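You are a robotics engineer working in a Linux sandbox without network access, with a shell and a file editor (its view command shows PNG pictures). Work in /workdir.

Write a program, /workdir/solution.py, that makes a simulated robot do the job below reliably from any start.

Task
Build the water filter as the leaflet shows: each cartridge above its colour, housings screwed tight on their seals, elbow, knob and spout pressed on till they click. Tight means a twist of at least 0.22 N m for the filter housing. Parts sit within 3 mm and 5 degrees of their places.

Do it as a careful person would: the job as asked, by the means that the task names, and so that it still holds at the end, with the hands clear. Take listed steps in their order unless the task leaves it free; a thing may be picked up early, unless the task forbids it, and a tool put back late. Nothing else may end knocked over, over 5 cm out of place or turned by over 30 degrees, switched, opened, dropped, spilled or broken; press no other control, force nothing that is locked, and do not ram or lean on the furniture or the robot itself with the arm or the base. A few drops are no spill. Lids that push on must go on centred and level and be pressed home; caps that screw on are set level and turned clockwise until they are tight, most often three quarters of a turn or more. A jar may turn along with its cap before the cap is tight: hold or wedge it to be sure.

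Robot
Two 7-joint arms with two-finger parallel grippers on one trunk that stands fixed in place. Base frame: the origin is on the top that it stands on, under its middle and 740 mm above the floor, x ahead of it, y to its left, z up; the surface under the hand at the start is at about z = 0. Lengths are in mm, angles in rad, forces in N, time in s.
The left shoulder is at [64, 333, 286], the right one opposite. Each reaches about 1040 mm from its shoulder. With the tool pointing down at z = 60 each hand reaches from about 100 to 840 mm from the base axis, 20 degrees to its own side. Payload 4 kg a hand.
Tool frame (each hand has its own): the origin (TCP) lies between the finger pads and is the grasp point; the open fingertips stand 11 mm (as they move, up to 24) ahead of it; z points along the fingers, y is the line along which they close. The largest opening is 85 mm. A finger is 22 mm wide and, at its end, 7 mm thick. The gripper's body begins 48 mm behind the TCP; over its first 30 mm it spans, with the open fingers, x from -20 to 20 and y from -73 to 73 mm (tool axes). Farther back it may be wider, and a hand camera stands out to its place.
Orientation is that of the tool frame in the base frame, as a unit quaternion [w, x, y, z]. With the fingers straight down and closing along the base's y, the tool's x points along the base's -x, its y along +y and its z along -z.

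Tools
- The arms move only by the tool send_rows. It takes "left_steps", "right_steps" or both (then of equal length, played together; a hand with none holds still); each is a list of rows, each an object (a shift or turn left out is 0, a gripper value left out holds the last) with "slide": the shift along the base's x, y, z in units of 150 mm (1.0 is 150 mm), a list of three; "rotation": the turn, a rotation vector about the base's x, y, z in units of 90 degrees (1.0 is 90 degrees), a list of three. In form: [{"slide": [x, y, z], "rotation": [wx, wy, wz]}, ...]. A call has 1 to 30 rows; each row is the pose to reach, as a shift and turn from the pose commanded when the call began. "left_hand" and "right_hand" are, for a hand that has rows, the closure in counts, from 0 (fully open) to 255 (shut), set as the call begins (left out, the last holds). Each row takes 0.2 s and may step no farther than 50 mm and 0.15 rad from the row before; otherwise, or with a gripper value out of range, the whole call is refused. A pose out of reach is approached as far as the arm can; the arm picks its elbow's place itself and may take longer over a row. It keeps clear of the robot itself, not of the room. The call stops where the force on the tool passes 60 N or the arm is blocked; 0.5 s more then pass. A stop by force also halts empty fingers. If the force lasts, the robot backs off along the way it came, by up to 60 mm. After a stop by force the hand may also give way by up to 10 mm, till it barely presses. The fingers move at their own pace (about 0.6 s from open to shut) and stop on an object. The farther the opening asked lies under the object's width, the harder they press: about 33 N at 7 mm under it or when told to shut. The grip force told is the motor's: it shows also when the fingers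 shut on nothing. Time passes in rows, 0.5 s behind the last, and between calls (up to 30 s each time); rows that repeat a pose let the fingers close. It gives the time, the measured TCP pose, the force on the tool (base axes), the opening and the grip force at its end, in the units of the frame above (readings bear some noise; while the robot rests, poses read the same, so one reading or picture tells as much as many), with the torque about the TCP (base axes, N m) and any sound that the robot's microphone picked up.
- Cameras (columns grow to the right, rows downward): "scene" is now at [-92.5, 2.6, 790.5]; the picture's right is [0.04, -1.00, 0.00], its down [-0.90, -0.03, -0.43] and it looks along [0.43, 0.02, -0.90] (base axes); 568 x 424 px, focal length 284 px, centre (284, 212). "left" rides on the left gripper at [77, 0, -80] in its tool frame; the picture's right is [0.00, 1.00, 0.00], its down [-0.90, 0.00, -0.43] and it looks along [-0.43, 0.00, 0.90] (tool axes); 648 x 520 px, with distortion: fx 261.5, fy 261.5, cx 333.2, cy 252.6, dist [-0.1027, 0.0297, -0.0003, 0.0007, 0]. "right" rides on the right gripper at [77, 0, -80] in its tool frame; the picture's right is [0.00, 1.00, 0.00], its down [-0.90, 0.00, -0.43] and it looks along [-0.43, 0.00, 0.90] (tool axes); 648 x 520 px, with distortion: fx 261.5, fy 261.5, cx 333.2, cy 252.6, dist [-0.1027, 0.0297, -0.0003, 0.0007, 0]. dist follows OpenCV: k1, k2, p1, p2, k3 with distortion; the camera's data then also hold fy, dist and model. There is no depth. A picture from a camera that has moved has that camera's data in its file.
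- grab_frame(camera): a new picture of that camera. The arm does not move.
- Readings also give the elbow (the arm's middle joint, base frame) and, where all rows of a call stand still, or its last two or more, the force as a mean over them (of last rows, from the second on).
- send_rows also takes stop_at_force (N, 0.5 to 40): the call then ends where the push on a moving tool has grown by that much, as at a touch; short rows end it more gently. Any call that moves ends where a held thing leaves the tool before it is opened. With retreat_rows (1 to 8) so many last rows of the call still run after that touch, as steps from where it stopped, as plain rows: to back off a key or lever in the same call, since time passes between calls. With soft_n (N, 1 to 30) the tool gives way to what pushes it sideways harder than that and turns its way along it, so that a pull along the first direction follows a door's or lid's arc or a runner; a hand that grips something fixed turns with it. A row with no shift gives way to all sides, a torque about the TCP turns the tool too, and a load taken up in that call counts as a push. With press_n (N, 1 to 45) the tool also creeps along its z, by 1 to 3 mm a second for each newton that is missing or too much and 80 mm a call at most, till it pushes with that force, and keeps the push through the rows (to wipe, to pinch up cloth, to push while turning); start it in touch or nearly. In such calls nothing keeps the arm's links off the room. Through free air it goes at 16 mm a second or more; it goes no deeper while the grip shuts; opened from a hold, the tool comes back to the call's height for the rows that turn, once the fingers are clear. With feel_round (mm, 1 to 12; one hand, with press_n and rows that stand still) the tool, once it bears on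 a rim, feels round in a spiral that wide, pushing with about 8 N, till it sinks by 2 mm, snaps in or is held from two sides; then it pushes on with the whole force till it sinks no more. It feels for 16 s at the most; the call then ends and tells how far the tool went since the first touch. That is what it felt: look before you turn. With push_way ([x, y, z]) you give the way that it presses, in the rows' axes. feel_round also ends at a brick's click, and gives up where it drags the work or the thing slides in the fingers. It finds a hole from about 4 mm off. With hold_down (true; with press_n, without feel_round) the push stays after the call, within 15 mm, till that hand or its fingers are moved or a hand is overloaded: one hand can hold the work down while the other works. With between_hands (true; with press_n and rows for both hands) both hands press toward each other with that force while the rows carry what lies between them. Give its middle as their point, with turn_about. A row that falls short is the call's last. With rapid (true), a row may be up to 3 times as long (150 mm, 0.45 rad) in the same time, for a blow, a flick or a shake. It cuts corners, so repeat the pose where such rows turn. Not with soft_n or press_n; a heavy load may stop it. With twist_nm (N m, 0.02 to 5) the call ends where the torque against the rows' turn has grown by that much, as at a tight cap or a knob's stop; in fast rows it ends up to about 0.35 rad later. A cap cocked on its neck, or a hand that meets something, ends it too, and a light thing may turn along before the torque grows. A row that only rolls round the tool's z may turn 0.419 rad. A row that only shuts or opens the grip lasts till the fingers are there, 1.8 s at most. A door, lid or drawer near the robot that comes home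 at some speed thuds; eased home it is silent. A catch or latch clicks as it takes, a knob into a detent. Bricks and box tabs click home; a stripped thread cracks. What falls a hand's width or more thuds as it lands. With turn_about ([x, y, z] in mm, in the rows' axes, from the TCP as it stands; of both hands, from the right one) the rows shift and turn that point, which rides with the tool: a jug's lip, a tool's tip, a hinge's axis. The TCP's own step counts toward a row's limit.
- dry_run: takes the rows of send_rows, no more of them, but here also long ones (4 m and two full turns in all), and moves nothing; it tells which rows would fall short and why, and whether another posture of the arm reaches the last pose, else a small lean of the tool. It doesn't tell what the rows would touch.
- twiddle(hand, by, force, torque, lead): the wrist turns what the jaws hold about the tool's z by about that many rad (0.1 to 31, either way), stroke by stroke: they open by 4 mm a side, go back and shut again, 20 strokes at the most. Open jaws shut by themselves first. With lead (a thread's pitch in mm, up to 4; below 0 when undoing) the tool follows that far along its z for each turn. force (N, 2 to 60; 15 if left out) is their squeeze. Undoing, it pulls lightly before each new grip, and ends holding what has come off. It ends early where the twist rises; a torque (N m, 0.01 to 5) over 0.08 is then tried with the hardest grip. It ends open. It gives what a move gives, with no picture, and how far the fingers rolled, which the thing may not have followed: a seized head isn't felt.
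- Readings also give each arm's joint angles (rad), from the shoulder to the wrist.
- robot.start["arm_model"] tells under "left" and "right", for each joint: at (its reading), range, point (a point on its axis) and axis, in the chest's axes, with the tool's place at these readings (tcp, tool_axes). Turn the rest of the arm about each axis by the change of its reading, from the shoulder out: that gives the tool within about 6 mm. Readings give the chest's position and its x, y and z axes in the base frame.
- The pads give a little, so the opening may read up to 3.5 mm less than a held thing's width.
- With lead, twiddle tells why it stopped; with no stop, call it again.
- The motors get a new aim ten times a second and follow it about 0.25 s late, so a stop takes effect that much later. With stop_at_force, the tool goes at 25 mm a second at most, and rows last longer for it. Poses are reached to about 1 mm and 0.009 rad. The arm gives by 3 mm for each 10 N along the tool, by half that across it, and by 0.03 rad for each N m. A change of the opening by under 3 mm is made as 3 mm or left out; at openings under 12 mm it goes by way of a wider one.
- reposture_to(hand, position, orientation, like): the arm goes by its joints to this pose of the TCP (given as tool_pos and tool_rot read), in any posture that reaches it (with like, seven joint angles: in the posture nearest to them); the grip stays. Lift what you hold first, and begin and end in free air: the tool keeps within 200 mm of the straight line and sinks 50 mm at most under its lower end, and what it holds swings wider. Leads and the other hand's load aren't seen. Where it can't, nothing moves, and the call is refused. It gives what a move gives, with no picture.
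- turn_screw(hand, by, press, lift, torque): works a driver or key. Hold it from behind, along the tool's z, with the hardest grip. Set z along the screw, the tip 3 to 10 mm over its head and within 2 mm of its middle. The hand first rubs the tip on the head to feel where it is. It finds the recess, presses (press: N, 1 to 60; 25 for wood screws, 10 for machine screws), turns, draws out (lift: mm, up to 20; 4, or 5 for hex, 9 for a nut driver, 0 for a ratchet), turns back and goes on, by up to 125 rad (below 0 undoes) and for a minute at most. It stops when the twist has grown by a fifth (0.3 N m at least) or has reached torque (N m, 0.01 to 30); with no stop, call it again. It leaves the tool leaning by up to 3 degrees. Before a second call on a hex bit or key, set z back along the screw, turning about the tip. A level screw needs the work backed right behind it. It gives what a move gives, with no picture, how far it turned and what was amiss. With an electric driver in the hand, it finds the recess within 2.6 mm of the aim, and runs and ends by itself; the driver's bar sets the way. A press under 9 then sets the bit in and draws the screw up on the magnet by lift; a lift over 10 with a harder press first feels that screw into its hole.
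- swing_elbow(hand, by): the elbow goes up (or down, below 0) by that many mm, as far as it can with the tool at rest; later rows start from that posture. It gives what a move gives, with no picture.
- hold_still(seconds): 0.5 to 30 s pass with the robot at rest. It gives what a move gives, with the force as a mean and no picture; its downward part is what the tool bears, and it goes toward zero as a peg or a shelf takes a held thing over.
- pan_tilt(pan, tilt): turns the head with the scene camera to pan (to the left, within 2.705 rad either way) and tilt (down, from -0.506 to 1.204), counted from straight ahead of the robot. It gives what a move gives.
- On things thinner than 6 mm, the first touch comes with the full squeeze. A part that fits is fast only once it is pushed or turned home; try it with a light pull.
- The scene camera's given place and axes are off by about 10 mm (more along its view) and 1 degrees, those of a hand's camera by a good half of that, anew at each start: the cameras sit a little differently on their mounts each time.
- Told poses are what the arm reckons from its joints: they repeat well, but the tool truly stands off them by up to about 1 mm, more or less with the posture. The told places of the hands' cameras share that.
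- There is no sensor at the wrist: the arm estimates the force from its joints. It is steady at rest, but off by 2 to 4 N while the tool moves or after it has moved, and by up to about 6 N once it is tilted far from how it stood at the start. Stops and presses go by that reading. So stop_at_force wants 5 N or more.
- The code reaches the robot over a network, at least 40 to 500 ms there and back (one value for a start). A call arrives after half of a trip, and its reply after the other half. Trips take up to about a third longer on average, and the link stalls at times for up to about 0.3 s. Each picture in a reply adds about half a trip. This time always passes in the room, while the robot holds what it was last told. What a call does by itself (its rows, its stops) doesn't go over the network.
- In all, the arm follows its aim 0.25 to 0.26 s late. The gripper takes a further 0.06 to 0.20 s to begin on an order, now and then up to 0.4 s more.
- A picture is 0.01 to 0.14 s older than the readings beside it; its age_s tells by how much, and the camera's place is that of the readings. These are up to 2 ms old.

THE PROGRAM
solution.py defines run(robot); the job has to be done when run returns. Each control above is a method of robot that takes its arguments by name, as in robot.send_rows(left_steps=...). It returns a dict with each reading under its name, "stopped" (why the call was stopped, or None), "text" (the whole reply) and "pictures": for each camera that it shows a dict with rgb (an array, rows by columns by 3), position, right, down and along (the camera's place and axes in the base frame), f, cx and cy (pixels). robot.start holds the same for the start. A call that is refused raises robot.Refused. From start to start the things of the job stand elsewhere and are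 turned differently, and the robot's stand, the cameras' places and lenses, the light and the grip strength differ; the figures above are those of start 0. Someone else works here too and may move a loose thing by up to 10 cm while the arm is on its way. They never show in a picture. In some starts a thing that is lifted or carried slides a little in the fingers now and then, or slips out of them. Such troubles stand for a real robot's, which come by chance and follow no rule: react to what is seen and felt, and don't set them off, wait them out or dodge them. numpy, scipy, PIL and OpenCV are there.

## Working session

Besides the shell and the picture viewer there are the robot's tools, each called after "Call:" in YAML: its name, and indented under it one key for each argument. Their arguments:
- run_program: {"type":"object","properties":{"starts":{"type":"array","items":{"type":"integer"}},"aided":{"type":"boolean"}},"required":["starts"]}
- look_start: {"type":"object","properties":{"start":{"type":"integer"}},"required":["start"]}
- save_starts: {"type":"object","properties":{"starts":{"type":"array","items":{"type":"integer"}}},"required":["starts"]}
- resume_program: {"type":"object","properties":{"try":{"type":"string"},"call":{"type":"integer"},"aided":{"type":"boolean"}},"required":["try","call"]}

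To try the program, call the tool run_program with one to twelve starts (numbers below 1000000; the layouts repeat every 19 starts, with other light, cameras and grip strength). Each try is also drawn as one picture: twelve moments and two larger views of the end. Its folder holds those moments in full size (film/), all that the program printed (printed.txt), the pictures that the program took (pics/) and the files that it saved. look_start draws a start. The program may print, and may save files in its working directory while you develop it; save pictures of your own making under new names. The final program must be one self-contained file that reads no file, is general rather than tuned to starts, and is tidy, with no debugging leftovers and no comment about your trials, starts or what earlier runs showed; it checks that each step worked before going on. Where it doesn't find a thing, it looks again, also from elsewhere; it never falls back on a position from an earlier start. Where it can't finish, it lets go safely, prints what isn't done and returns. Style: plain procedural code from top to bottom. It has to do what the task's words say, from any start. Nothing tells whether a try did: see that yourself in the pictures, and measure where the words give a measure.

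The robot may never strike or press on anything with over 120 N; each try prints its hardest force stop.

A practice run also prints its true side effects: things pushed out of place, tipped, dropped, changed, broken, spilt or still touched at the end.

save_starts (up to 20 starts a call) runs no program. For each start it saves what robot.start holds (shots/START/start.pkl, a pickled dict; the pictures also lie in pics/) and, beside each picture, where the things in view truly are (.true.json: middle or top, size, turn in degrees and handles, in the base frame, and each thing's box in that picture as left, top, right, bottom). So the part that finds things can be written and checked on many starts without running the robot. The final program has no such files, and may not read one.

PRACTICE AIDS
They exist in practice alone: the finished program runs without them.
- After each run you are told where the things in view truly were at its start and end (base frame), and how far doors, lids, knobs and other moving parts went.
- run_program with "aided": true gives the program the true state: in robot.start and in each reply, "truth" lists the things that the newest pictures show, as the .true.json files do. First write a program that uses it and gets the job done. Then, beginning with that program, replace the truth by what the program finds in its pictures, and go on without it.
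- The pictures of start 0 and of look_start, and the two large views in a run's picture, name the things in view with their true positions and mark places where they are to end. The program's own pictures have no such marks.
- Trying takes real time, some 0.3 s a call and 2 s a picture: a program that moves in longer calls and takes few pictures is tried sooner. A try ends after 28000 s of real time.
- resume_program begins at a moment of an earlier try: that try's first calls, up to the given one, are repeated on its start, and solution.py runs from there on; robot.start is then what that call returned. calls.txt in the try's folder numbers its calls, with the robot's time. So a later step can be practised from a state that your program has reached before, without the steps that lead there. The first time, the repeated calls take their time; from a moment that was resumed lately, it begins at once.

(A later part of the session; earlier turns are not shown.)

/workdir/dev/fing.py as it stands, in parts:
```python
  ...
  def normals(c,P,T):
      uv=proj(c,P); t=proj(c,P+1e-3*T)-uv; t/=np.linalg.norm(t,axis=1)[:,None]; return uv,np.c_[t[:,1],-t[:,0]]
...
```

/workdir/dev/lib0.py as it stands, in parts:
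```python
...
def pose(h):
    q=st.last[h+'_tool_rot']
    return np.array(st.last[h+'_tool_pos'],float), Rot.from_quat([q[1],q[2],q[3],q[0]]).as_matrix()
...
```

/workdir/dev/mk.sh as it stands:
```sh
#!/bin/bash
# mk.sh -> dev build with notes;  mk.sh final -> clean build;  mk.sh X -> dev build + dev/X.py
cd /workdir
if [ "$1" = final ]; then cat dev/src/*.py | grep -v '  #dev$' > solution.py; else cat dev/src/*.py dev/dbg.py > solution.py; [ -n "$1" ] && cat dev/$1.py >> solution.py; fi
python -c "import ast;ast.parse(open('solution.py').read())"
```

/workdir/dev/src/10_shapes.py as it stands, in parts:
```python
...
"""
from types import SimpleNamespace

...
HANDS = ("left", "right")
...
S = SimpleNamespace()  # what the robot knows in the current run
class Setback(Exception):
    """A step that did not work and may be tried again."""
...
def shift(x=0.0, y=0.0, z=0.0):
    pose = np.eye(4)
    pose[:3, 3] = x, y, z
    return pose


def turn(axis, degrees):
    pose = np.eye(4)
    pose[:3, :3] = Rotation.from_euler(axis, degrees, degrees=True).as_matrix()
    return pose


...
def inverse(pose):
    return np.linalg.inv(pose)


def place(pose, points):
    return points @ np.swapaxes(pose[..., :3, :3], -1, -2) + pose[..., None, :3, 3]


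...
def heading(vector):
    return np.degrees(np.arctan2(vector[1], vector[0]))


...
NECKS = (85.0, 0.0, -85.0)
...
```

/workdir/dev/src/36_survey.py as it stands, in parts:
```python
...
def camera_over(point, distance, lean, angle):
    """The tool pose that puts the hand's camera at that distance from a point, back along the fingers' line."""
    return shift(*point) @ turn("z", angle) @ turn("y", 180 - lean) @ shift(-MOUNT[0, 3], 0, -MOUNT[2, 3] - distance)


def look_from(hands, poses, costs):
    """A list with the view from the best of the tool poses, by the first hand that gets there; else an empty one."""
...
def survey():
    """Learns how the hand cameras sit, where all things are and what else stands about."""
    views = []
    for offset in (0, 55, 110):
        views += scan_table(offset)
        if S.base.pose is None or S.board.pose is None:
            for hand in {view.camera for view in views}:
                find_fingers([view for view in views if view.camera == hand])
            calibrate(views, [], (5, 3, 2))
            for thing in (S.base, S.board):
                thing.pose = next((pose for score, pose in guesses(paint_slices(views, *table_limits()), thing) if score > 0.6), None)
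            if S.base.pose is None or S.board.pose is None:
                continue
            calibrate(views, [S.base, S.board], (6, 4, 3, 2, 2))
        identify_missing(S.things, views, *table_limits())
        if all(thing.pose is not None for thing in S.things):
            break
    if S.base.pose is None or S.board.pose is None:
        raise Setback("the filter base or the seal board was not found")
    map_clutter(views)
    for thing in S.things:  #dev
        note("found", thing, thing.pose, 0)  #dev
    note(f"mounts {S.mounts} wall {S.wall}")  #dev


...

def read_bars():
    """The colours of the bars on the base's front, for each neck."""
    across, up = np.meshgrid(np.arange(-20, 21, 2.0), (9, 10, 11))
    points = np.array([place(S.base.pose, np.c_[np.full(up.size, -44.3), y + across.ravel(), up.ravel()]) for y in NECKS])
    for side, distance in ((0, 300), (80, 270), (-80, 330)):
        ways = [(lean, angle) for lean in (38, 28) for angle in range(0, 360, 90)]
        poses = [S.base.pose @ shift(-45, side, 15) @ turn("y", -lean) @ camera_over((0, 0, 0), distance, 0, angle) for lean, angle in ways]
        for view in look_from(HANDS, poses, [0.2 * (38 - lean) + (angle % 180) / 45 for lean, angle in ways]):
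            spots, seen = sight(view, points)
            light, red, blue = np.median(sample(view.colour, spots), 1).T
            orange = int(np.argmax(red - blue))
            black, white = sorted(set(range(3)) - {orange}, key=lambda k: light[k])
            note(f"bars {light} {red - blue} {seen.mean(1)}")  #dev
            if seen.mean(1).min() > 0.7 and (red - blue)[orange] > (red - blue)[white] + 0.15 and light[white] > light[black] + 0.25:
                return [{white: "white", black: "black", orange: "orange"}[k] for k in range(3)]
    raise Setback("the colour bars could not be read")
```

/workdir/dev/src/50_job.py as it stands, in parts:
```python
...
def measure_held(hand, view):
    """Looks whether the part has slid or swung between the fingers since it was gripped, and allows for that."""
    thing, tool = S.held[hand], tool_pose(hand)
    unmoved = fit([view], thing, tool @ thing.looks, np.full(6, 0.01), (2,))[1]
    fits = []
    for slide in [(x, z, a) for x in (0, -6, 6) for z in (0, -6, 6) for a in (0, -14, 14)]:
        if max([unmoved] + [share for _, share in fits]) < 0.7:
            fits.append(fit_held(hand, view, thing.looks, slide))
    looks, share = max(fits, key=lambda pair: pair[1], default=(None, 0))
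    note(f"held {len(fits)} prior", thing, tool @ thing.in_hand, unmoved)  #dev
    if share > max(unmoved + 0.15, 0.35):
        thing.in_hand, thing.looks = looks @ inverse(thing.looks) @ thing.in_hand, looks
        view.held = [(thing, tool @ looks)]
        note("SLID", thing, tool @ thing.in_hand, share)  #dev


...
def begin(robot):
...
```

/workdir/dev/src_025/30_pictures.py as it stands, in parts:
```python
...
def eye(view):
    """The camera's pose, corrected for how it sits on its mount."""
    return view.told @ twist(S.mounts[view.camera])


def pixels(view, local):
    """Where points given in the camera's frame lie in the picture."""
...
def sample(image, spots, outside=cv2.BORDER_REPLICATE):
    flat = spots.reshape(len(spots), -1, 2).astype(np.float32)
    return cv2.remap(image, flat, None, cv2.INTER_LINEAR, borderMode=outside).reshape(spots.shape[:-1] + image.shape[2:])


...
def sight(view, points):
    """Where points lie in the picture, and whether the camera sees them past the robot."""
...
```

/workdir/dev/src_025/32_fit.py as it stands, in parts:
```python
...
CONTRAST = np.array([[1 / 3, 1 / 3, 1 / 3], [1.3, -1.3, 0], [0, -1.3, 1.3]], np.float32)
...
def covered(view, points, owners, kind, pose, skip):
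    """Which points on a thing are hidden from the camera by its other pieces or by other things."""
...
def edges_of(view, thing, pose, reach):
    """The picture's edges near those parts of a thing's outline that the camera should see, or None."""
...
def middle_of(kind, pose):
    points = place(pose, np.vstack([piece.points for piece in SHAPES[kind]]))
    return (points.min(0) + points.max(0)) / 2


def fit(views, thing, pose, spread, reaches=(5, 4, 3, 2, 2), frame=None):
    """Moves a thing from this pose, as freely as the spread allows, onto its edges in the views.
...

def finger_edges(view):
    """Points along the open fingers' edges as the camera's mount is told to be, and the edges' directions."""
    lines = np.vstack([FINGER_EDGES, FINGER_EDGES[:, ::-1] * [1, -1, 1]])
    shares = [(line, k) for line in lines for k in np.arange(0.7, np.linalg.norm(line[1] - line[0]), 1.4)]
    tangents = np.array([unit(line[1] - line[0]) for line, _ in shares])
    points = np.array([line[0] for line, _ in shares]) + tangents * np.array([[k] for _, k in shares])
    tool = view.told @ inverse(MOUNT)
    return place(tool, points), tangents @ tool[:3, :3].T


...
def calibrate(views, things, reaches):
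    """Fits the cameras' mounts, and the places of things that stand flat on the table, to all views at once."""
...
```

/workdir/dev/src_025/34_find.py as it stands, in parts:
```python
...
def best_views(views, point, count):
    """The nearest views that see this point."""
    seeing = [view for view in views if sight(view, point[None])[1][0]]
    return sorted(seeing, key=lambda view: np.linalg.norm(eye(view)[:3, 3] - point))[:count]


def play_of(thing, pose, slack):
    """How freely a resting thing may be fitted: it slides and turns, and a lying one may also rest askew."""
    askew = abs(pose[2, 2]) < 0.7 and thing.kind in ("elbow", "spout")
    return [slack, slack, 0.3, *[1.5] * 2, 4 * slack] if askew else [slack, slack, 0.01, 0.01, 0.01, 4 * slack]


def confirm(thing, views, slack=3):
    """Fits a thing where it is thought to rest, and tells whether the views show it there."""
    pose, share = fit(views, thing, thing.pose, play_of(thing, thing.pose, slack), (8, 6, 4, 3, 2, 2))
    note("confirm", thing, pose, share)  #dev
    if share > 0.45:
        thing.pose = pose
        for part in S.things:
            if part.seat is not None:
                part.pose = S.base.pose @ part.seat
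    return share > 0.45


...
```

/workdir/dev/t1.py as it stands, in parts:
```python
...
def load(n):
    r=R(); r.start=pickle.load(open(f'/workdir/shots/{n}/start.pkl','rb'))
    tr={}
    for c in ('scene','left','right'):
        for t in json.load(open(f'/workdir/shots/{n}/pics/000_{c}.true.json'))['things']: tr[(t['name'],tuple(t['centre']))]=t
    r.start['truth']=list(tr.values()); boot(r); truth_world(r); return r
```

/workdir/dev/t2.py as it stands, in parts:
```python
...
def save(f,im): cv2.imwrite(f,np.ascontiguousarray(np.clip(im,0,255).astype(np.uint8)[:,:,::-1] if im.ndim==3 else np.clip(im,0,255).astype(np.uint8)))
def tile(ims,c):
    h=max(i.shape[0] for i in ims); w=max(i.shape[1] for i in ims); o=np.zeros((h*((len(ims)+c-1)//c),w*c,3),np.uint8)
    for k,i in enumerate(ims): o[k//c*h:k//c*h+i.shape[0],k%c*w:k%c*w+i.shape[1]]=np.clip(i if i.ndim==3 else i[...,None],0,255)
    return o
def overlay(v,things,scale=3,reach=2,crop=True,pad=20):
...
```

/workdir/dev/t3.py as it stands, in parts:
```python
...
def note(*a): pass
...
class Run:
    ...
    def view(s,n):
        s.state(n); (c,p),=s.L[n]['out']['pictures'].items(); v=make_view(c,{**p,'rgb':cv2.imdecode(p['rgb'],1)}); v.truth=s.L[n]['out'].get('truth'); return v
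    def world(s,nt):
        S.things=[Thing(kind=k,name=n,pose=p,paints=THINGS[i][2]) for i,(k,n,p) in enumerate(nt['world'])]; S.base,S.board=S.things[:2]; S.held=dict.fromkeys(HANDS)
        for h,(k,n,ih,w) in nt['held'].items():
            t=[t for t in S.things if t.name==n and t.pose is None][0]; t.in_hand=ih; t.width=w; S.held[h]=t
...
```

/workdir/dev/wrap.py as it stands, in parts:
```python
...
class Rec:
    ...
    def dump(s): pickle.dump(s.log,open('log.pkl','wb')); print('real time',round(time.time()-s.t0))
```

Call:
run_program:
  starts: [19,20,21,22,23,24,25,26,27,28]
  aided: true

```text
start 19: the program ran to its end; ended at 186 s after 51 calls; force stops 0; side effects: none; picture: runs/026_start19/film.png
truly, at the start (base frame, mm): housing seal middle [253.0, 78.0, 19.0], turned -89.0 degrees; sediment cartridge middle [411.0, -310.0, 40.0], turned 155.0 degrees; housing seal middle [254.0, -7.0, 19.0], turned -89.0 degrees; carbon cartridge middle [97.0, 16.0, 40.0], turned 74.0 degrees; housing seal middle [255.0, -92.0, 19.0], turned -89.0 degrees; mineral cartridge middle [263.0, -244.0, 40.0], turned -15.0 degrees; filter housing middle [437.0, 371.0, 26.0], turned -2.0 degrees; filter housing middle [345.0, 261.0, 26.0], turned 100.0 degrees; filter housing middle [239.0, 303.0, 26.0], turned 94.0 degrees; inlet elbow middle [169.0, -48.0, 8.0], turned 158.0 degrees; valve knob middle [473.0, -189.0, 12.0], turned 31.0 degrees; swivel spout middle [452.0, -253.0, 9.0], turned -77.0 degrees; filter base middle [365.0, 10.0, 25.0], turned -90.0 degrees; filter leaflet middle [610.0, 123.0, 133.0], turned -87.0 degrees; seal board middle [254.0, -7.0, 12.0], turned -89.0 degrees; tap cover middle [400.0, -385.0, 19.0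], turned -90.0 degrees
truly, at the end (base frame, mm): housing seal middle [253.0, 78.0, 19.0], turned -89.0 degrees; sediment cartridge middle [411.0, -310.0, 40.0], turned 155.0 degrees; housing seal middle [254.0, -7.0, 19.0], turned -89.0 degrees; carbon cartridge middle [97.0, 16.0, 40.0], turned 74.0 degrees; housing seal middle [255.0, -92.0, 19.0], turned -89.0 degrees; mineral cartridge middle [263.0, -244.0, 40.0], turned -15.0 degrees; filter housing middle [437.0, 371.0, 26.0], turned -2.0 degrees; filter housing middle [345.0, 261.0, 26.0], turned 100.0 degrees; filter housing middle [239.0, 303.0, 26.0], turned 94.0 degrees; inlet elbow middle [169.0, -48.0, 8.0], turned 158.0 degrees; valve knob middle [473.0, -189.0, 12.0], turned 31.0 degrees; swivel spout middle [452.0, -253.0, 9.0], turned -77.0 degrees
Not done: seal, seal, seal, white cartridge, black cartridge, orange cartridge, housing, housing, housing, knob, elbow, spout
real 286 cpu 51

start 20: the program ran to its end; ended at 199 s after 49 calls; force stops 0; side effects: none; picture: runs/026_start20/film.png
truly, at the start (base frame, mm): housing seal middle [163.0, 5.0, 19.0], turned -94.0 degrees; sediment cartridge middle [-17.0, -194.0, 40.0], turned -36.0 degrees; housing seal middle [158.0, -80.0, 19.0], turned -94.0 degrees; carbon cartridge middle [337.0, -266.0, 40.0], turned -51.0 degrees; housing seal middle [152.0, -165.0, 19.0], turned -94.0 degrees; mineral cartridge middle [353.0, -58.0, 40.0], turned -163.0 degrees; filter housing middle [306.0, 250.0, 26.0], turned -47.0 degrees; filter housing middle [292.0, 362.0, 26.0], turned -154.0 degrees; filter housing middle [76.0, 223.0, 26.0], turned -173.0 degrees; inlet elbow middle [214.0, 365.0, 8.0], turned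 141.0 degrees; valve knob middle [51.0, -238.0, 12.0], turned -154.0 degrees; swivel spout middle [353.0, 50.0, 9.0], turned -89.0 degrees; filter leaflet middle [511.0, 29.0, 133.0], turned -90.0 degrees; filter base middle [265.0, 10.0, 25.0], turned -90.0 degrees; seal board middle [158.0, -80.0, 12.0], turned -94.0 degrees; tap cover middle [300.0, -385.0, 19.0], turned -90.0 degrees
truly, at the end (base frame, mm): housing seal middle [163.0, 5.0, 19.0], turned -94.0 degrees; sediment cartridge middle [-17.0, -194.0, 40.0], turned -36.0 degrees; housing seal middle [158.0, -80.0, 19.0], turned -94.0 degrees; carbon cartridge middle [337.0, -266.0, 40.0], turned -51.0 degrees; housing seal middle [152.0, -165.0, 19.0], turned -94.0 degrees; mineral cartridge middle [353.0, -58.0, 40.0], turned -163.0 degrees; filter housing middle [306.0, 250.0, 26.0], turned -47.0 degrees; filter housing middle [292.0, 362.0, 26.0], turned -154.0 degrees; filter housing middle [76.0, 223.0, 26.0], turned -173.0 degrees; inlet elbow middle [214.0, 365.0, 8.0], turned 141.0 degrees; valve knob middle [51.0, -238.0, 12.0], turned -154.0 degrees; swivel spout middle [353.0, 50.0, 9.0], turned -89.0 degrees
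Not done: seal, seal, seal, white cartridge, black cartridge, orange cartridge, housing, housing, housing, knob, elbow, spout
real 277 cpu 48

start 21: the program ran to its end; ended at 183 s after 43 calls; force stops 0; side effects: none; picture: runs/026_start21/film.png
truly, at the start (base frame, mm): housing seal middle [243.0, 120.0, 19.0], turned -95.0 degrees; sediment cartridge middle [182.0, -260.0, 40.0], turned 120.0 degrees; housing seal middle [236.0, 36.0, 19.0], turned -95.0 degrees; carbon cartridge middle [411.0, -179.0, 40.0], turned -152.0 degrees; housing seal middle [228.0, -49.0, 19.0], turned -95.0 degrees; mineral cartridge middle [144.0, -105.0, 40.0], turned 95.0 degrees; filter housing middle [449.0, 365.0, 26.0], turned -116.0 degrees; filter housing middle [164.0, 424.0, 26.0], turned 143.0 degrees; filter housing middle [351.0, 315.0, 26.0], turned 87.0 degrees; inlet elbow middle [136.0, 153.0, 8.0], turned 165.0 degrees; valve knob middle [150.0, -191.0, 12.0], turned 132.0 degrees; swivel spout middle [138.0, -25.0, 9.0], turned 48.0 degrees; filter leaflet middle [564.0, 55.0, 133.0], turned -92.0 degrees; filter base middle [365.0, 60.0, 25.0], turned -90.0 degrees; seal board middle [236.0, 36.0, 12.0], turned -95.0 degrees; tap cover middle [400.0, -335.0, 19.0], turned -90.0 degrees
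truly, at the end (base frame, mm): housing seal middle [243.0, 120.0, 19.0], turned -95.0 degrees; sediment cartridge middle [182.0, -260.0, 40.0], turned 120.0 degrees; housing seal middle [236.0, 36.0, 19.0], turned -95.0 degrees; carbon cartridge middle [411.0, -179.0, 40.0], turned -152.0 degrees; housing seal middle [228.0, -49.0, 19.0], turned -95.0 degrees; mineral cartridge middle [144.0, -105.0, 40.0], turned 95.0 degrees; filter housing middle [449.0, 365.0, 26.0], turned -116.0 degrees; filter housing middle [164.0, 424.0, 26.0], turned 143.0 degrees; filter housing middle [351.0, 315.0, 26.0], turned 87.0 degrees; inlet elbow middle [136.0, 153.0, 8.0], turned 165.0 degrees; valve knob middle [150.0, -191.0, 12.0], turned 132.0 degrees; swivel spout middle [138.0, -25.0, 9.0], turned 48.0 degrees
Not done: seal, seal, seal, white cartridge, black cartridge, orange cartridge, housing, housing, housing, knob, elbow, spout
real 276 cpu 51

start 22: the program ran to its end; ended at 97 s after 33 calls; force stops 0; side effects: none; picture: runs/026_start22/film.png
truly, at the start (base frame, mm): housing seal middle [264.0, 391.0, 19.0], turned -90.0 degrees; sediment cartridge middle [451.0, 277.0, 40.0], turned -165.0 degrees; housing seal middle [264.0, 306.0, 19.0], turned -90.0 degrees; carbon cartridge middle [180.0, 290.0, 40.0], turned 166.0 degrees; housing seal middle [265.0, 221.0, 19.0], turned -90.0 degrees; mineral cartridge middle [405.0, 102.0, 40.0], turned -176.0 degrees; filter housing middle [70.0, 552.0, 26.0], turned -115.0 degrees; filter housing middle [238.0, 627.0, 26.0], turned 101.0 degrees; filter housing middle [447.0, 635.0, 26.0], turned -72.0 degrees; inlet elbow middle [449.0, 347.0, 8.0], turned 104.0 degrees;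 swivel spout middle [224.0, 79.0, 9.0], turned 47.0 degrees; tap cover middle [400.0, -35.0, 19.0], turned -90.0 degrees; knurled clamp ring middle [320.0, -40.0, 12.0], turned -90.0 degrees; new tap cartridge middle [243.0, -45.0, 37.0], turned -90.0 degrees; filter leaflet middle [610.0, 386.0, 133.0], turned -93.0 degrees; filter base middle [365.0, 360.0, 25.0], turned -90.0 degrees
truly, at the end (base frame, mm): housing seal middle [264.0, 391.0, 19.0], turned -90.0 degrees; sediment cartridge middle [451.0, 277.0, 40.0], turned -165.0 degrees; housing seal middle [264.0, 306.0, 19.0], turned -90.0 degrees; carbon cartridge middle [180.0, 290.0, 40.0], turned 166.0 degrees; housing seal middle [265.0, 221.0, 19.0], turned -90.0 degrees; mineral cartridge middle [405.0, 102.0, 40.0], turned -176.0 degrees; filter housing middle [70.0, 552.0, 26.0], turned -115.0 degrees; filter housing middle [238.0, 627.0, 26.0], turned 101.0 degrees; filter housing middle [447.0, 635.0, 26.0], turned -72.0 degrees; inlet elbow middle [449.0, 347.0, 8.0], turned 104.0 degrees; swivel spout middle [224.0, 79.0, 9.0], turned 47.0 degrees; filter leaflet middle [610.0, 386.0, 133.0], turned -93.0 degrees
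Nothing is built: the colour bars could not be read
real 223 cpu 51

start 23: the program ran to its end; ended at 190 s after 46 calls; force stops 0; side effects: none; picture: runs/026_start23/film.png
truly, at the start (base frame, mm): housing seal middle [206.0, 131.0, 19.0], turned -93.0 degrees; sediment cartridge middle [168.0, -257.0, 40.0], turned 29.0 degrees; housing seal middle [202.0, 46.0, 19.0], turned -93.0 degrees; carbon cartridge middle [465.0, 76.0, 40.0], turned -53.0 degrees; housing seal middle [198.0, -39.0, 19.0], turned -93.0 degrees; mineral cartridge middle [318.0, -172.0, 40.0], turned 124.0 degrees; filter housing middle [460.0, 175.0, 26.0], turned -85.0 degrees; filter housing middle [90.0, 200.0, 26.0], turned -68.0 degrees; filter housing middle [413.0, 300.0, 26.0], turned -93.0 degrees; inlet elbow middle [313.0, 413.0, 8.0], turned 31.0 degrees; valve knob middle [460.0, -122.0, 12.0], turned -25.0 degrees; swivel spout middle [206.0, -134.0, 12.0], turned -94.0 degrees; filter base middle [365.0, 60.0, 25.0], turned -90.0 degrees; filter leaflet middle [612.0, 78.0, 133.0], turned -89.0 degrees; seal board middle [202.0, 46.0, 12.0], turned -93.0 degrees; tap cover middle [400.0, -335.0, 19.0], turned -90.0 degrees
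truly, at the end (base frame, mm): housing seal middle [206.0, 131.0, 19.0], turned -93.0 degrees; sediment cartridge middle [168.0, -257.0, 40.0], turned 29.0 degrees; housing seal middle [202.0, 46.0, 19.0], turned -93.0 degrees; carbon cartridge middle [465.0, 76.0, 40.0], turned -53.0 degrees; housing seal middle [198.0, -39.0, 19.0], turned -93.0 degrees; mineral cartridge middle [318.0, -172.0, 40.0], turned 124.0 degrees; filter housing middle [460.0, 175.0, 26.0], turned -85.0 degrees; filter housing middle [90.0, 200.0, 26.0], turned -68.0 degrees; filter housing middle [413.0, 300.0, 26.0], turned -93.0 degrees; inlet elbow middle [313.0, 413.0, 8.0], turned 31.0 degrees; valve knob middle [460.0, -122.0, 12.0], turned -25.0 degrees; swivel spout middle [206.0, -134.0, 12.0], turned -94.0 degrees
Not done: seal, seal, seal, white cartridge, black cartridge, orange cartridge, housing, housing, housing, knob, elbow, spout
real 283 cpu 51

start 24: the program ran to its end; ended at 185 s after 44 calls; force stops 0; side effects: none; picture: runs/026_start24/film.png
truly, at the start (base frame, mm): housing seal middle [249.0, 151.0, 19.0], turned -89.0 degrees; sediment cartridge middle [136.0, 13.0, 40.0], turned 61.0 degrees; housing seal middle [251.0, 66.0, 19.0], turned -89.0 degrees; carbon cartridge middle [174.0, -157.0, 40.0], turned 36.0 degrees; housing seal middle [253.0, -19.0, 19.0], turned -89.0 degrees; mineral cartridge middle [252.0, -164.0, 40.0], turned 157.0 degrees; filter housing middle [202.0, 408.0, 26.0], turned -37.0 degrees; filter housing middle [140.0, 125.0, 26.0], turned 68.0 degrees; filter housing middle [371.0, 378.0, 26.0], turned -2.0 degrees; inlet elbow middle [461.0, 290.0, 8.0], turned -116.0 degrees; valve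 knob middle [160.0, -91.0, 12.0], turned 24.0 degrees; swivel spout middle [481.0, 4.0, 9.0], turned -120.0 degrees; filter base middle [365.0, 60.0, 25.0], turned -90.0 degrees; filter leaflet middle [609.0, 60.0, 133.0], turned -90.0 degrees; seal board middle [251.0, 66.0, 12.0], turned -89.0 degrees; tap cover middle [400.0, -335.0, 19.0], turned -90.0 degrees
truly, at the end (base frame, mm): housing seal middle [249.0, 151.0, 19.0], turned -89.0 degrees; sediment cartridge middle [136.0, 13.0, 40.0], turned 61.0 degrees; housing seal middle [251.0, 66.0, 19.0], turned -89.0 degrees; carbon cartridge middle [174.0, -157.0, 40.0], turned 36.0 degrees; housing seal middle [253.0, -19.0, 19.0], turned -89.0 degrees; mineral cartridge middle [252.0, -164.0, 40.0], turned 157.0 degrees; filter housing middle [202.0, 408.0, 26.0], turned -37.0 degrees; filter housing middle [140.0, 125.0, 26.0], turned 68.0 degrees; filter housing middle [371.0, 378.0, 26.0], turned -2.0 degrees; inlet elbow middle [461.0, 290.0, 8.0], turned -116.0 degrees; valve knob middle [160.0, -91.0, 12.0], turned 24.0 degrees; swivel spout middle [481.0, 4.0, 9.0], turned -120.0 degrees
Not done: seal, seal, seal, white cartridge, black cartridge, orange cartridge, housing, housing, housing, knob, elbow, spout
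real 271 cpu 50

start 25: the program ran to its end; ended at 169 s after 42 calls; force stops 0; side effects: none; picture: runs/026_start25/film.png
truly, at the start (base frame, mm): housing seal middle [245.0, 159.0, 19.0], turned -85.0 degrees; sediment cartridge middle [466.0, 33.0, 40.0], turned -56.0 degrees; housing seal middle [253.0, 74.0, 19.0], turned -85.0 degrees; carbon cartridge middle [457.0, -37.0, 40.0], turned -64.0 degrees; housing seal middle [261.0, -10.0, 19.0], turned -85.0 degrees; mineral cartridge middle [167.0, 189.0, 40.0], turned 163.0 degrees; filter housing middle [427.0, 382.0, 26.0], turned 69.0 degrees; filter housing middle [248.0, 343.0, 26.0], turned 98.0 degrees; filter housing middle [269.0, 458.0, 26.0], turned 41.0 degrees; inlet elbow middle [465.0, 442.0, 8.0], turned -85.0 degrees; valve knob middle [402.0, -169.0, 12.0], turned -65.0 degrees; swivel spout middle [466.0, -116.0, 9.0], turned -140.0 degrees; filter base middle [365.0, 110.0, 25.0], turned -90.0 degrees; filter leaflet middle [609.0, 110.0, 133.0], turned -90.0 degrees; seal board middle [253.0, 74.0, 12.0], turned -85.0 degrees; tap cover middle [400.0, -285.0, 19.0], turned -90.0 degrees
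truly, at the end (base frame, mm): housing seal middle [245.0, 159.0, 19.0], turned -85.0 degrees; sediment cartridge middle [466.0, 33.0, 40.0], turned -56.0 degrees; housing seal middle [253.0, 74.0, 19.0], turned -85.0 degrees; carbon cartridge middle [457.0, -37.0, 40.0], turned -64.0 degrees; housing seal middle [261.0, -10.0, 19.0], turned -85.0 degrees; mineral cartridge middle [167.0, 189.0, 40.0], turned 163.0 degrees; filter housing middle [427.0, 382.0, 26.0], turned 69.0 degrees; filter housing middle [248.0, 343.0, 26.0], turned 98.0 degrees; filter housing middle [269.0, 458.0, 26.0], turned 41.0 degrees; inlet elbow middle [465.0, 442.0, 8.0], turned -85.0 degrees; valve knob middle [402.0, -169.0, 12.0], turned -65.0 degrees; swivel spout middle [466.0, -116.0, 9.0], turned -140.0 degrees
Not done: seal, seal, seal, white cartridge, black cartridge, orange cartridge, housing, housing, housing, knob, elbow, spout
real 271 cpu 52

start 26: the program ran to its end; ended at 166 s after 42 calls; force stops 0; side effects: none; picture: runs/026_start26/film.png
truly, at the start (base frame, mm): housing seal middle [259.0, 87.0, 19.0], turned -95.0 degrees; sediment cartridge middle [441.0, -222.0, 40.0], turned 141.0 degrees; housing seal middle [251.0, 3.0, 19.0], turned -95.0 degrees; carbon cartridge middle [75.0, -200.0, 40.0], turned -174.0 degrees; housing seal middle [244.0, -82.0, 19.0], turned -95.0 degrees; mineral cartridge middle [451.0, -14.0, 40.0], turned 120.0 degrees; filter housing middle [399.0, 299.0, 26.0], turned 140.0 degrees; filter housing middle [376.0, 418.0, 26.0], turned -110.0 degrees; filter housing middle [197.0, 302.0, 26.0], turned -49.0 degrees; inlet elbow middle [248.0, 192.0, 9.0], turned 52.0 degrees; valve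 knob middle [319.0, -245.0, 12.0], turned -57.0 degrees; swivel spout middle [160.0, 70.0, 9.0], turned 17.0 degrees; filter base middle [365.0, 60.0, 25.0], turned -90.0 degrees; seal board middle [251.0, 3.0, 12.0], turned -95.0 degrees; filter leaflet middle [609.0, 60.0, 133.0], turned -90.0 degrees; tap cover middle [400.0, -335.0, 19.0], turned -90.0 degrees
truly, at the end (base frame, mm): housing seal middle [259.0, 87.0, 19.0], turned -95.0 degrees; sediment cartridge middle [441.0, -222.0, 40.0], turned 141.0 degrees; housing seal middle [251.0, 3.0, 19.0], turned -95.0 degrees; carbon cartridge middle [75.0, -200.0, 40.0], turned -174.0 degrees; housing seal middle [244.0, -82.0, 19.0], turned -95.0 degrees; mineral cartridge middle [451.0, -14.0, 40.0], turned 120.0 degrees; filter housing middle [399.0, 299.0, 26.0], turned 140.0 degrees; filter housing middle [376.0, 418.0, 26.0], turned -110.0 degrees; filter housing middle [197.0, 302.0, 26.0], turned -49.0 degrees; inlet elbow middle [248.0, 192.0, 9.0], turned 52.0 degrees; valve knob middle [319.0, -245.0, 12.0], turned -57.0 degrees; swivel spout middle [160.0, 70.0, 9.0], turned 17.0 degrees
Not done: seal, seal, seal, white cartridge, black cartridge, orange cartridge, housing, housing, housing, knob, elbow, spout
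real 278 cpu 52

start 27: the program ran to its end; ended at 185 s after 46 calls; force stops 0; side effects: none; picture: runs/026_start27/film.png
truly, at the start (base frame, mm): housing seal middle [222.0, 162.0, 19.0], turned -86.0 degrees; sediment cartridge middle [395.0, -168.0, 40.0], turned -13.0 degrees; housing seal middle [228.0, 78.0, 19.0], turned -86.0 degrees; carbon cartridge middle [113.0, -53.0, 40.0], turned -97.0 degrees; housing seal middle [233.0, -7.0, 19.0], turned -86.0 degrees; mineral cartridge middle [454.0, -16.0, 40.0], turned -169.0 degrees; filter housing middle [179.0, 319.0, 26.0], turned 28.0 degrees; filter housing middle [441.0, 399.0, 26.0], turned -60.0 degrees; filter housing middle [316.0, 407.0, 26.0], turned 145.0 degrees; inlet elbow middle [341.0, 294.0, 8.0], turned -56.0 degrees; valve knob middle [366.0, -248.0, 12.0], turned 32.0 degrees; swivel spout middle [276.0, -237.0, 9.0], turned -166.0 degrees; filter base middle [365.0, 60.0, 25.0], turned -90.0 degrees; filter leaflet middle [607.0, 84.0, 133.0], turned -87.0 degrees; seal board middle [228.0, 78.0, 12.0], turned -86.0 degrees; tap cover middle [400.0, -335.0, 19.0], turned -90.0 degrees
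truly, at the end (base frame, mm): housing seal middle [222.0, 162.0, 19.0], turned -86.0 degrees; sediment cartridge middle [395.0, -168.0, 40.0], turned -13.0 degrees; housing seal middle [228.0, 78.0, 19.0], turned -86.0 degrees; carbon cartridge middle [113.0, -53.0, 40.0], turned -97.0 degrees; housing seal middle [233.0, -7.0, 19.0], turned -86.0 degrees; mineral cartridge middle [454.0, -16.0, 40.0], turned -169.0 degrees; filter housing middle [179.0, 319.0, 26.0], turned 28.0 degrees; filter housing middle [441.0, 399.0, 26.0], turned -60.0 degrees; filter housing middle [316.0, 407.0, 26.0], turned 145.0 degrees; inlet elbow middle [341.0, 294.0, 8.0], turned -56.0 degrees; valve knob middle [366.0, -248.0, 12.0], turned 32.0 degrees; swivel spout middle [276.0, -237.0, 9.0], turned -166.0 degrees
Not done: seal, seal, seal, white cartridge, black cartridge, orange cartridge, housing, housing, housing, knob, elbow, spout
real 271 cpu 49

start 28: the program ran to its end; ended at 174 s after 44 calls; force stops 0; side effects: none; picture: runs/026_start28/film.png
truly, at the start (base frame, mm): housing seal middle [256.0, 164.0, 19.0], turned -91.0 degrees; sediment cartridge middle [42.0, -188.0, 40.0], turned 129.0 degrees; housing seal middle [254.0, 79.0, 19.0], turned -91.0 degrees; carbon cartridge middle [146.0, -1.0, 40.0], turned 163.0 degrees; housing seal middle [253.0, -6.0, 19.0], turned -91.0 degrees; mineral cartridge middle [453.0, 205.0, 40.0], turned 147.0 degrees; filter housing middle [348.0, 316.0, 26.0], turned 180.0 degrees; filter housing middle [140.0, 197.0, 26.0], turned 55.0 degrees; filter housing middle [191.0, 365.0, 26.0], turned 33.0 degrees; inlet elbow middle [265.0, 433.0, 8.0], turned 150.0 degrees; valve knob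 middle [428.0, -154.0, 12.0], turned 20.0 degrees; swivel spout middle [112.0, -147.0, 9.0], turned 48.0 degrees; filter base middle [365.0, 60.0, 25.0], turned -90.0 degrees; seal board middle [254.0, 79.0, 12.0], turned -91.0 degrees; filter leaflet middle [605.0, 116.0, 133.0], turned -94.0 degrees; tap cover middle [400.0, -335.0, 19.0], turned -90.0 degrees
truly, at the end (base frame, mm): housing seal middle [256.0, 164.0, 19.0], turned -91.0 degrees; sediment cartridge middle [42.0, -188.0, 40.0], turned 129.0 degrees; housing seal middle [254.0, 79.0, 19.0], turned -91.0 degrees; carbon cartridge middle [146.0, -1.0, 40.0], turned 163.0 degrees; housing seal middle [253.0, -6.0, 19.0], turned -91.0 degrees; mineral cartridge middle [453.0, 205.0, 40.0], turned 147.0 degrees; filter housing middle [348.0, 316.0, 26.0], turned 180.0 degrees; filter housing middle [140.0, 197.0, 26.0], turned 55.0 degrees; filter housing middle [191.0, 365.0, 26.0], turned 33.0 degrees; inlet elbow middle [265.0, 433.0, 8.0], turned 150.0 degrees; valve knob middle [428.0, -154.0, 12.0], turned 20.0 degrees; swivel spout middle [112.0, -147.0, 9.0], turned 48.0 degrees
Not done: seal, seal, seal, white cartridge, black cartridge, orange cartridge, housing, housing, housing, knob, elbow, spout
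real 272 cpu 49
```

```bash
cd /workdir/runs; cut -c1-170 026_start22/dbg.txt | grep -v guess; cut -c1-150 026_start22/calls.txt | head -40; for s in 19 20 21 23 24 25 26 27 28; do echo "== $s"; grep found 026_start$s/dbg.txt | awk '{e=0; for(i=1;i<=NF;i++) if($i=="err"){split($(i+1),d,","); e=sqrt(d[1]^2+d[2]^2+d[3]^2)}; if(e>1.8||e==0) print}' | cut -c18-150; done
```

```text
   7 p007   13.6 head 0.78 0.71 816.0 filter base 0.00 at 357.3,379.3,25.0 tilt 0.0 yaw 0.0 | err -7.7,19.3,0.0 true tilt 0 yaw -90.0
  33 p033   96.6 found filter base 0.00 at 364.8,360.6,25.0 tilt 0.0 yaw 0.0 | err -0.2,0.6,-0.0 true tilt 0 yaw -90.0
  33 p033   96.6 found seal board 0.00 at 263.9,306.9,12.0 tilt 0.0 yaw 0.4 | err -0.1,0.9,0.0 true tilt 0 yaw -90.0
  33 p033   96.6 found housing 0.00 at 237.9,628.3,26.3 tilt 91.7 yaw -169.1 | err -0.1,1.3,0.3 true tilt 92 yaw 101.0
  33 p033   96.6 found housing 0.00 at 69.4,553.3,26.3 tilt 91.7 yaw -25.1 | err -0.6,1.3,0.3 true tilt 92 yaw -115.0
  33 p033   96.6 found housing 0.00 at 446.9,635.9,26.3 tilt 91.7 yaw 17.9 | err -0.1,0.9,0.3 true tilt 92 yaw -72.0
  33 p033   96.6 found orange cartridge 0.00 at 405.2,101.9,40.0 tilt 0.0 yaw -3.7 | err 0.2,-0.1,0.0 true tilt 0 yaw -176.0
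  33 p033   96.6 found black cartridge 0.00 at 179.8,290.4,40.0 tilt 0.0 yaw -1.0 | err -0.2,0.4,0.0 true tilt 0 yaw 166.0
  33 p033   96.6 found white cartridge 0.00 at 451.0,277.9,40.0 tilt 0.0 yaw 5.1 | err 0.0,0.9,0.0 true tilt 0 yaw -165.0
  33 p033   96.6 found knob 0.00 at 136.4,441.3,11.5 tilt 0.0 yaw -0.8 | err -0.6,1.3,-0.5 true tilt 0 yaw -13.0
  33 p033   96.6 found elbow 0.00 at 448.7,347.7,8.9 tilt 90.2 yaw 103.4 | err -0.3,0.7,0.9 true tilt 90 yaw 104.0
  33 p033   96.6 found seal 0.00 at 263.9,306.7,18.5 tilt 0.0 yaw 1.7 | err -0.1,0.7,-0.5 true tilt 0 yaw -90.0
  33 p033   96.6 found seal 0.00 at 263.5,391.9,18.5 tilt 0.0 yaw -0.4 | err -0.5,0.9,-0.5 true tilt 0 yaw -90.0
  33 p033   96.6 found seal 0.00 at 264.4,221.7,18.5 tilt 0.0 yaw -1.7 | err -0.6,0.7,-0.5 true tilt 0 yaw -90.0
  33 p033   96.6 found spout 0.00 at 224.2,79.6,9.3 tilt 94.7 yaw 125.8 | err 0.2,0.6,0.3 true tilt 94 yaw 47.0
  33 p033   96.6 mounts {'scene': array([0., 0., 0., 0., 0., 0.]), 'left': array([ 1.33,  5.72,  3.5 , -0.53, -0.45,  0.27]), 'right': array([-1.55, -2.16, -3.65, -0.76, 
1 4.5 s reposture_to
2 7.2 s reposture_to
3 10.0 s reposture_to
4 11.4 s pan_tilt
5 11.7 s grab_frame
6 13.6 s pan_tilt
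7 13.8 s grab_frame
8 21.2 s reposture_to
9 24.0 s reposture_to
10 24.2 s grab_frame
11 35.5 s reposture_to
12 35.7 s grab_frame
13 39.1 s reposture_to
14 39.4 s grab_frame
15 42.5 s reposture_to
16 42.7 s grab_frame
17 54.4 s reposture_to
18 54.8 s grab_frame
19 57.4 s reposture_to
20 57.8 s grab_frame
21 62.1 s reposture_to
22 66.7 s reposture_to
23 67.0 s grab_frame
24 69.4 s reposture_to
25 69.6 s grab_frame
26 79.9 s reposture_to
27 80.1 s grab_frame
28 82.5 s reposture_to
29 82.7 s grab_frame
30 93.7 s reposture_to
31 94.0 s grab_frame
32 96.6 s reposture_to
33 96.9 s grab_frame
== 19
found filter base 0.00 at 365.0,6.7,25.0 tilt 0.0 yaw -0.1 | err -0.0,-3.3,0.0 true tilt 0 yaw -90.0
found orange cartridge 0.00 at 263.0,-244.0,40.0 tilt 0.0 yaw -4.6 | err -0.0,0.0,0.0 true tilt 0 yaw -15.0
== 20
== 21
== 23
found seal board 0.00 at 203.2,83.7,12.0 tilt 0.0 yaw -2.5 | err 1.2,37.7,0.0 true tilt 0 yaw -93.0
== 24
== 25
== 26
found spout 0.00 at 160.9,70.7,11.6 tilt 92.5 yaw 96.1 | err 0.9,0.7,2.6 true tilt 94 yaw 17.0
== 27
found elbow 0.00 at 340.3,292.9,9.3 tilt 90.3 yaw -55.8 | err -0.7,-1.1,1.3 true tilt 90 yaw -56.0
== 28
found elbow 0.00 at 265.9,435.0,9.1 tilt 90.5 yaw 150.3 | err 0.9,2.0,1.1 true tilt 90 yaw 150.0
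```

```bash
cd /workdir/dev; cat > a1.py <<'E'
exec(open('t3.py').read())
ims=[]
for name,who in (('026_start19',0),('026_start23',1)):
    r=Run(name); nt=[n for n in r.notes if n['text']=='found'][-1]; r.world(nt)
    V=[r.view(i) for i in r.pics[2:14]]; t=S.things[who]
    for v in best_views(V,t.pose[:3,3],2): ims.append(overlay(v,[t],2,pad=40))
    print(S.mounts)
save('/workdir/v.png',tile(ims,2))
E
python a1.py
```

```text
{'scene': array([0., 0., 0., 0., 0., 0.]), 'left': array([-1.68,  2.02,  5.1 , -0.21, -0.63,  0.3 ]), 'right': array([-4.18,  2.06, -1.38,  0.06, -0.46,  0.97])}
{'scene': array([0., 0., 0., 0., 0., 0.]), 'left': array([ 0.27, -4.01, -0.63,  0.31,  0.72, -0.74]), 'right': array([ 7.81, -0.65, -1.72,  1.4 , -0.26,  0.63])}
```

View /workdir/v.png

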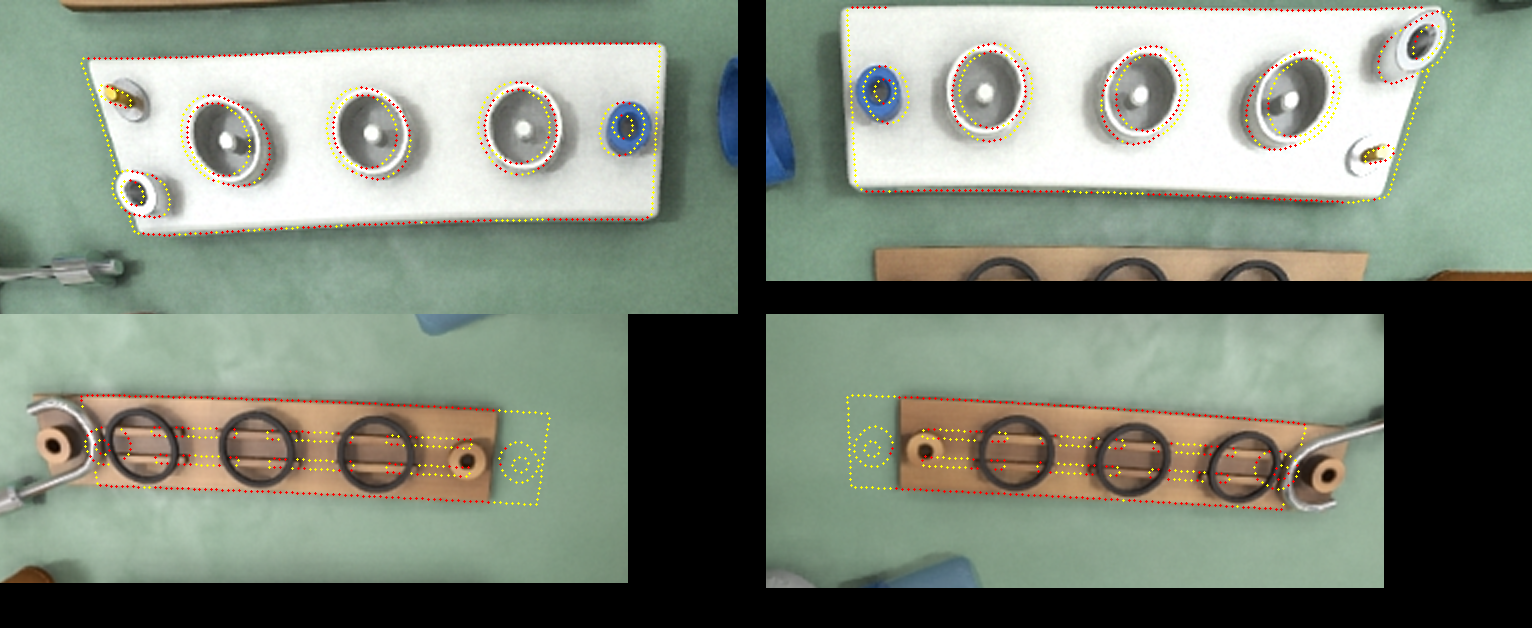

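```bash
cd /workdir/dev; cat > ed.py <<'E'
def sub(f,a,b):
    f='/workdir/dev/src/'+f; s=open(f).read(); assert s.count(a)==1,(f,a,s.count(a)); open(f,'w').write(s.replace(a,b))
def between(f,a,b,new):
    f='/workdir/dev/src/'+f; s=open(f).read(); assert s.count(a)==1,(f,a,s.count(a)); i=s.index(a); j=s.index(b,i+1) if b else len(s); open(f,'w').write(s[:i]+new+s[j:])
E
python - <<'E'
from ed import *
sub('32_fit.py','def finger_edges(view):','''def best_slide(views, thing, pose, across, along):
    """The pose slid over the table, by up to so much across and along its y, to where its outline meets the most edges."""
    grid = np.stack(np.meshgrid(np.arange(-across, across + 0.1, 0.75), np.arange(-along, along + 0.1, 0.75), 0), -1)
    slides = place(turn("z", heading(pose[:3, 1]) - 90), grid.reshape(-1, 3)).astype(np.float32)
    score = -0.01 * np.linalg.norm(slides, axis=1)
    for view in views:
        edges, image = edges_of(view, thing, pose, 1), view.rgb.astype(np.float32)
        if edges:
            spots = pixels(view, place(inverse(eye(view)), edges.points[::2] + slides[:, None]))
            rise = sample(image, spots + edges.normals[::2]) - sample(image, spots - edges.normals[::2])
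            score += np.sqrt(np.minimum(np.linalg.norm(rise @ CONTRAST.T, axis=2), 60)).sum(1)
    return shift(*slides[np.argmax(score)]) @ pose


def finger_edges(view):''')
sub('34_find.py','''    pose, share = fit(views, thing, thing.pose, play_of(thing, thing.pose, slack), (8, 6, 4, 3, 2, 2))
''','''    play, slid = play_of(thing, thing.pose, slack), best_slide(views, thing, thing.pose, 3 + 3 * slack, 3 + 3 * slack)
    pose, share = fit(views, thing, thing.pose, play, (8, 6, 4, 3, 2, 2))
    if np.linalg.norm(middle_of(thing.kind, slid) - middle_of(thing.kind, pose)) > 1.2:
        other, more = fit(views, thing, slid, play, (4, 3, 2, 2))
        pose, share = (other, more) if more > share + 0.04 else (pose, share)
''')
sub('36_survey.py','''            calibrate(views, [S.base, S.board], (6, 4, 3, 2, 2))
''','''            for along, reaches in ((60, (5, 4, 3)), (6, (3, 2, 2))):
                for thing in (S.base, S.board):
                    thing.pose = best_slide(best_views(views, thing.pose[:3, 3], 4), thing, thing.pose, 6, along)
                calibrate(views, [S.base, S.board], reaches)
''')
between('36_survey.py','def read_bars():',None,'''def read_bars():
    """The colours of the bars on the base's front, for each neck."""
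    across, up = np.meshgrid(np.arange(-20, 21, 2.0), (9, 10, 11))
    points = np.array([place(S.base.pose, np.c_[np.full(up.size, -44.3), y + across.ravel(), up.ravel()]) for y in NECKS])
    ways = list(product((0, 30, -30, 55, -55), (40, 30, 22), range(0, 360, 90)))
    costs = [abs(side) / 20 + (40 - lean) / 5 + (angle % 180) / 45 for side, lean, angle in ways]
    for y, distance in ((0, 280), (40, 220), (-40, 220), (0, 330)):
        poses = [S.base.pose @ shift(-45, y, 15) @ turn("z", side) @ turn("y", -lean) @ camera_over((0, 0, 0), distance, 0, angle)
                 for side, lean, angle in ways]
        for view in look_from(HANDS, poses, costs):
            spots, seen = sight(view, points)
            seen &= ~covered(view, points.reshape(-1, 3), 0, "base", S.base.pose, S.base).reshape(seen.shape)
            light, red, blue = np.median(sample(view.colour, spots), 1).T
            warmth, orange = red - blue, int(np.argmax(red - blue))
            black, white = sorted(set(range(3)) - {orange}, key=lambda k: light[k])
            note(f"bars {light} {warmth} {seen.mean(1)}")  #dev
            if seen.mean(1).min() > 0.7 and warmth[orange] > warmth[white] + 0.15 and light[white] > light[black] + 0.25:
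                return [{white: "white", black: "black", orange: "orange"}[k] for k in range(3)]
    raise Setback("the colour bars could not be read")


''')
sub('36_survey.py','points.reshape(-1, 3), 0, "base"','points.reshape(-1, 3), np.zeros(seen.size), "base"')
sub('10_shapes.py','from types import','from itertools import product\nfrom types import')
sub('50_job.py','[(x, z, a) for x in (0, -6, 6) for z in (0, -6, 6) for a in (0, -14, 14)]','product((0, -6, 6), (0, -6, 6), (0, -14, 14))')
E
cat > a2.py <<'E'
# replay the survey's thinking on logged views
exec(open('t3.py').read())
def resurvey(name):
    global scan_table
    r=Run(name); begin(S.robot); S.base_place=r_bp=pickle.load(open(r.dir+'/notes.pkl','rb'))['base_place']; S.furniture=[None]
    V=[r.view(i) for i in r.pics]; V=[v for v in V if v.camera!='scene'][:12]
    truth=[t for v in V for t in v.truth]
    scan_table=lambda off=0: V if off==0 else []
    t0=time.process_time(); survey(); out=[]
    TN={'housing':'filter housing','seal':'housing seal','white cartridge':'sediment cartridge','black cartridge':'carbon cartridge','orange cartridge':'mineral cartridge','knob':'valve knob','elbow':'inlet elbow','spout':'swivel spout'}
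    for t in S.things:
        if t.pose is None: out.append(t.name+' MISSING'); continue
        m=(t.pose@shift(*{'elbow':(8.75,0,21),'spout':(22.5,0,65),'base':(0,0,25),'board':(0,0,12),'housing':(0,0,46),'cartridge':(0,0,40),'knob':(0,0,11.5),'seal':(0,0,2.5)}[t.kind]))[:3,3]
        d=min((m-u['centre'] for u in truth if u['name']==TN.get(t.name,t.name)),key=np.linalg.norm)
        if np.linalg.norm(d)>1.8 or t.kind=='base': out.append(f'{t.name} {d.round(1)}')
    print(name,round(time.process_time()-t0),out,flush=True)
    pickle.dump(dict(world=[(t.kind,t.name,t.pose) for t in S.things],heights=S.dev_heights,wall=S.wall,base_place=S.base_place,read=S.read,start=S.robot.start),open(f'worlds/{int(name.split("start")[1])%19}.pkl','wb'))
if __name__=='__main__':
    for n in sys.argv[1:]: resurvey(n)
E
mkdir -p worlds; (python a2.py 026_start{19,20,21,22,23} & python a2.py 026_start{24,25,26,27,28}; wait); ./mk.sh survey_only
```

```text
026_start24 47 ['filter base [-0.5  0.2 -0. ]']
026_start19 48 ['filter base [-0.1  0.1 -0. ]']
026_start20 46 ['filter base [-0.4 -0.6 -0. ]']
026_start25 53 ['filter base [ 0.   0.1 -0. ]']
026_start21 45 ['filter base [-0.1 -0.8 -0. ]']
026_start26 46 ['filter base [ 0.9  0.5 -0. ]']
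026_start22 56 ['filter base [-0.2  0.6 -0. ]']
026_start27 55 ['filter base [-0.2  0.1 -0. ]']
026_start23 52 ['filter base [-0.2 -0.1 -0. ]', 'spout [-0.6 -0.1  4. ]']
026_start28 51 ['filter base [ 0.4  0.5 -0. ]', 'elbow [0.9 2.  1. ]']
```

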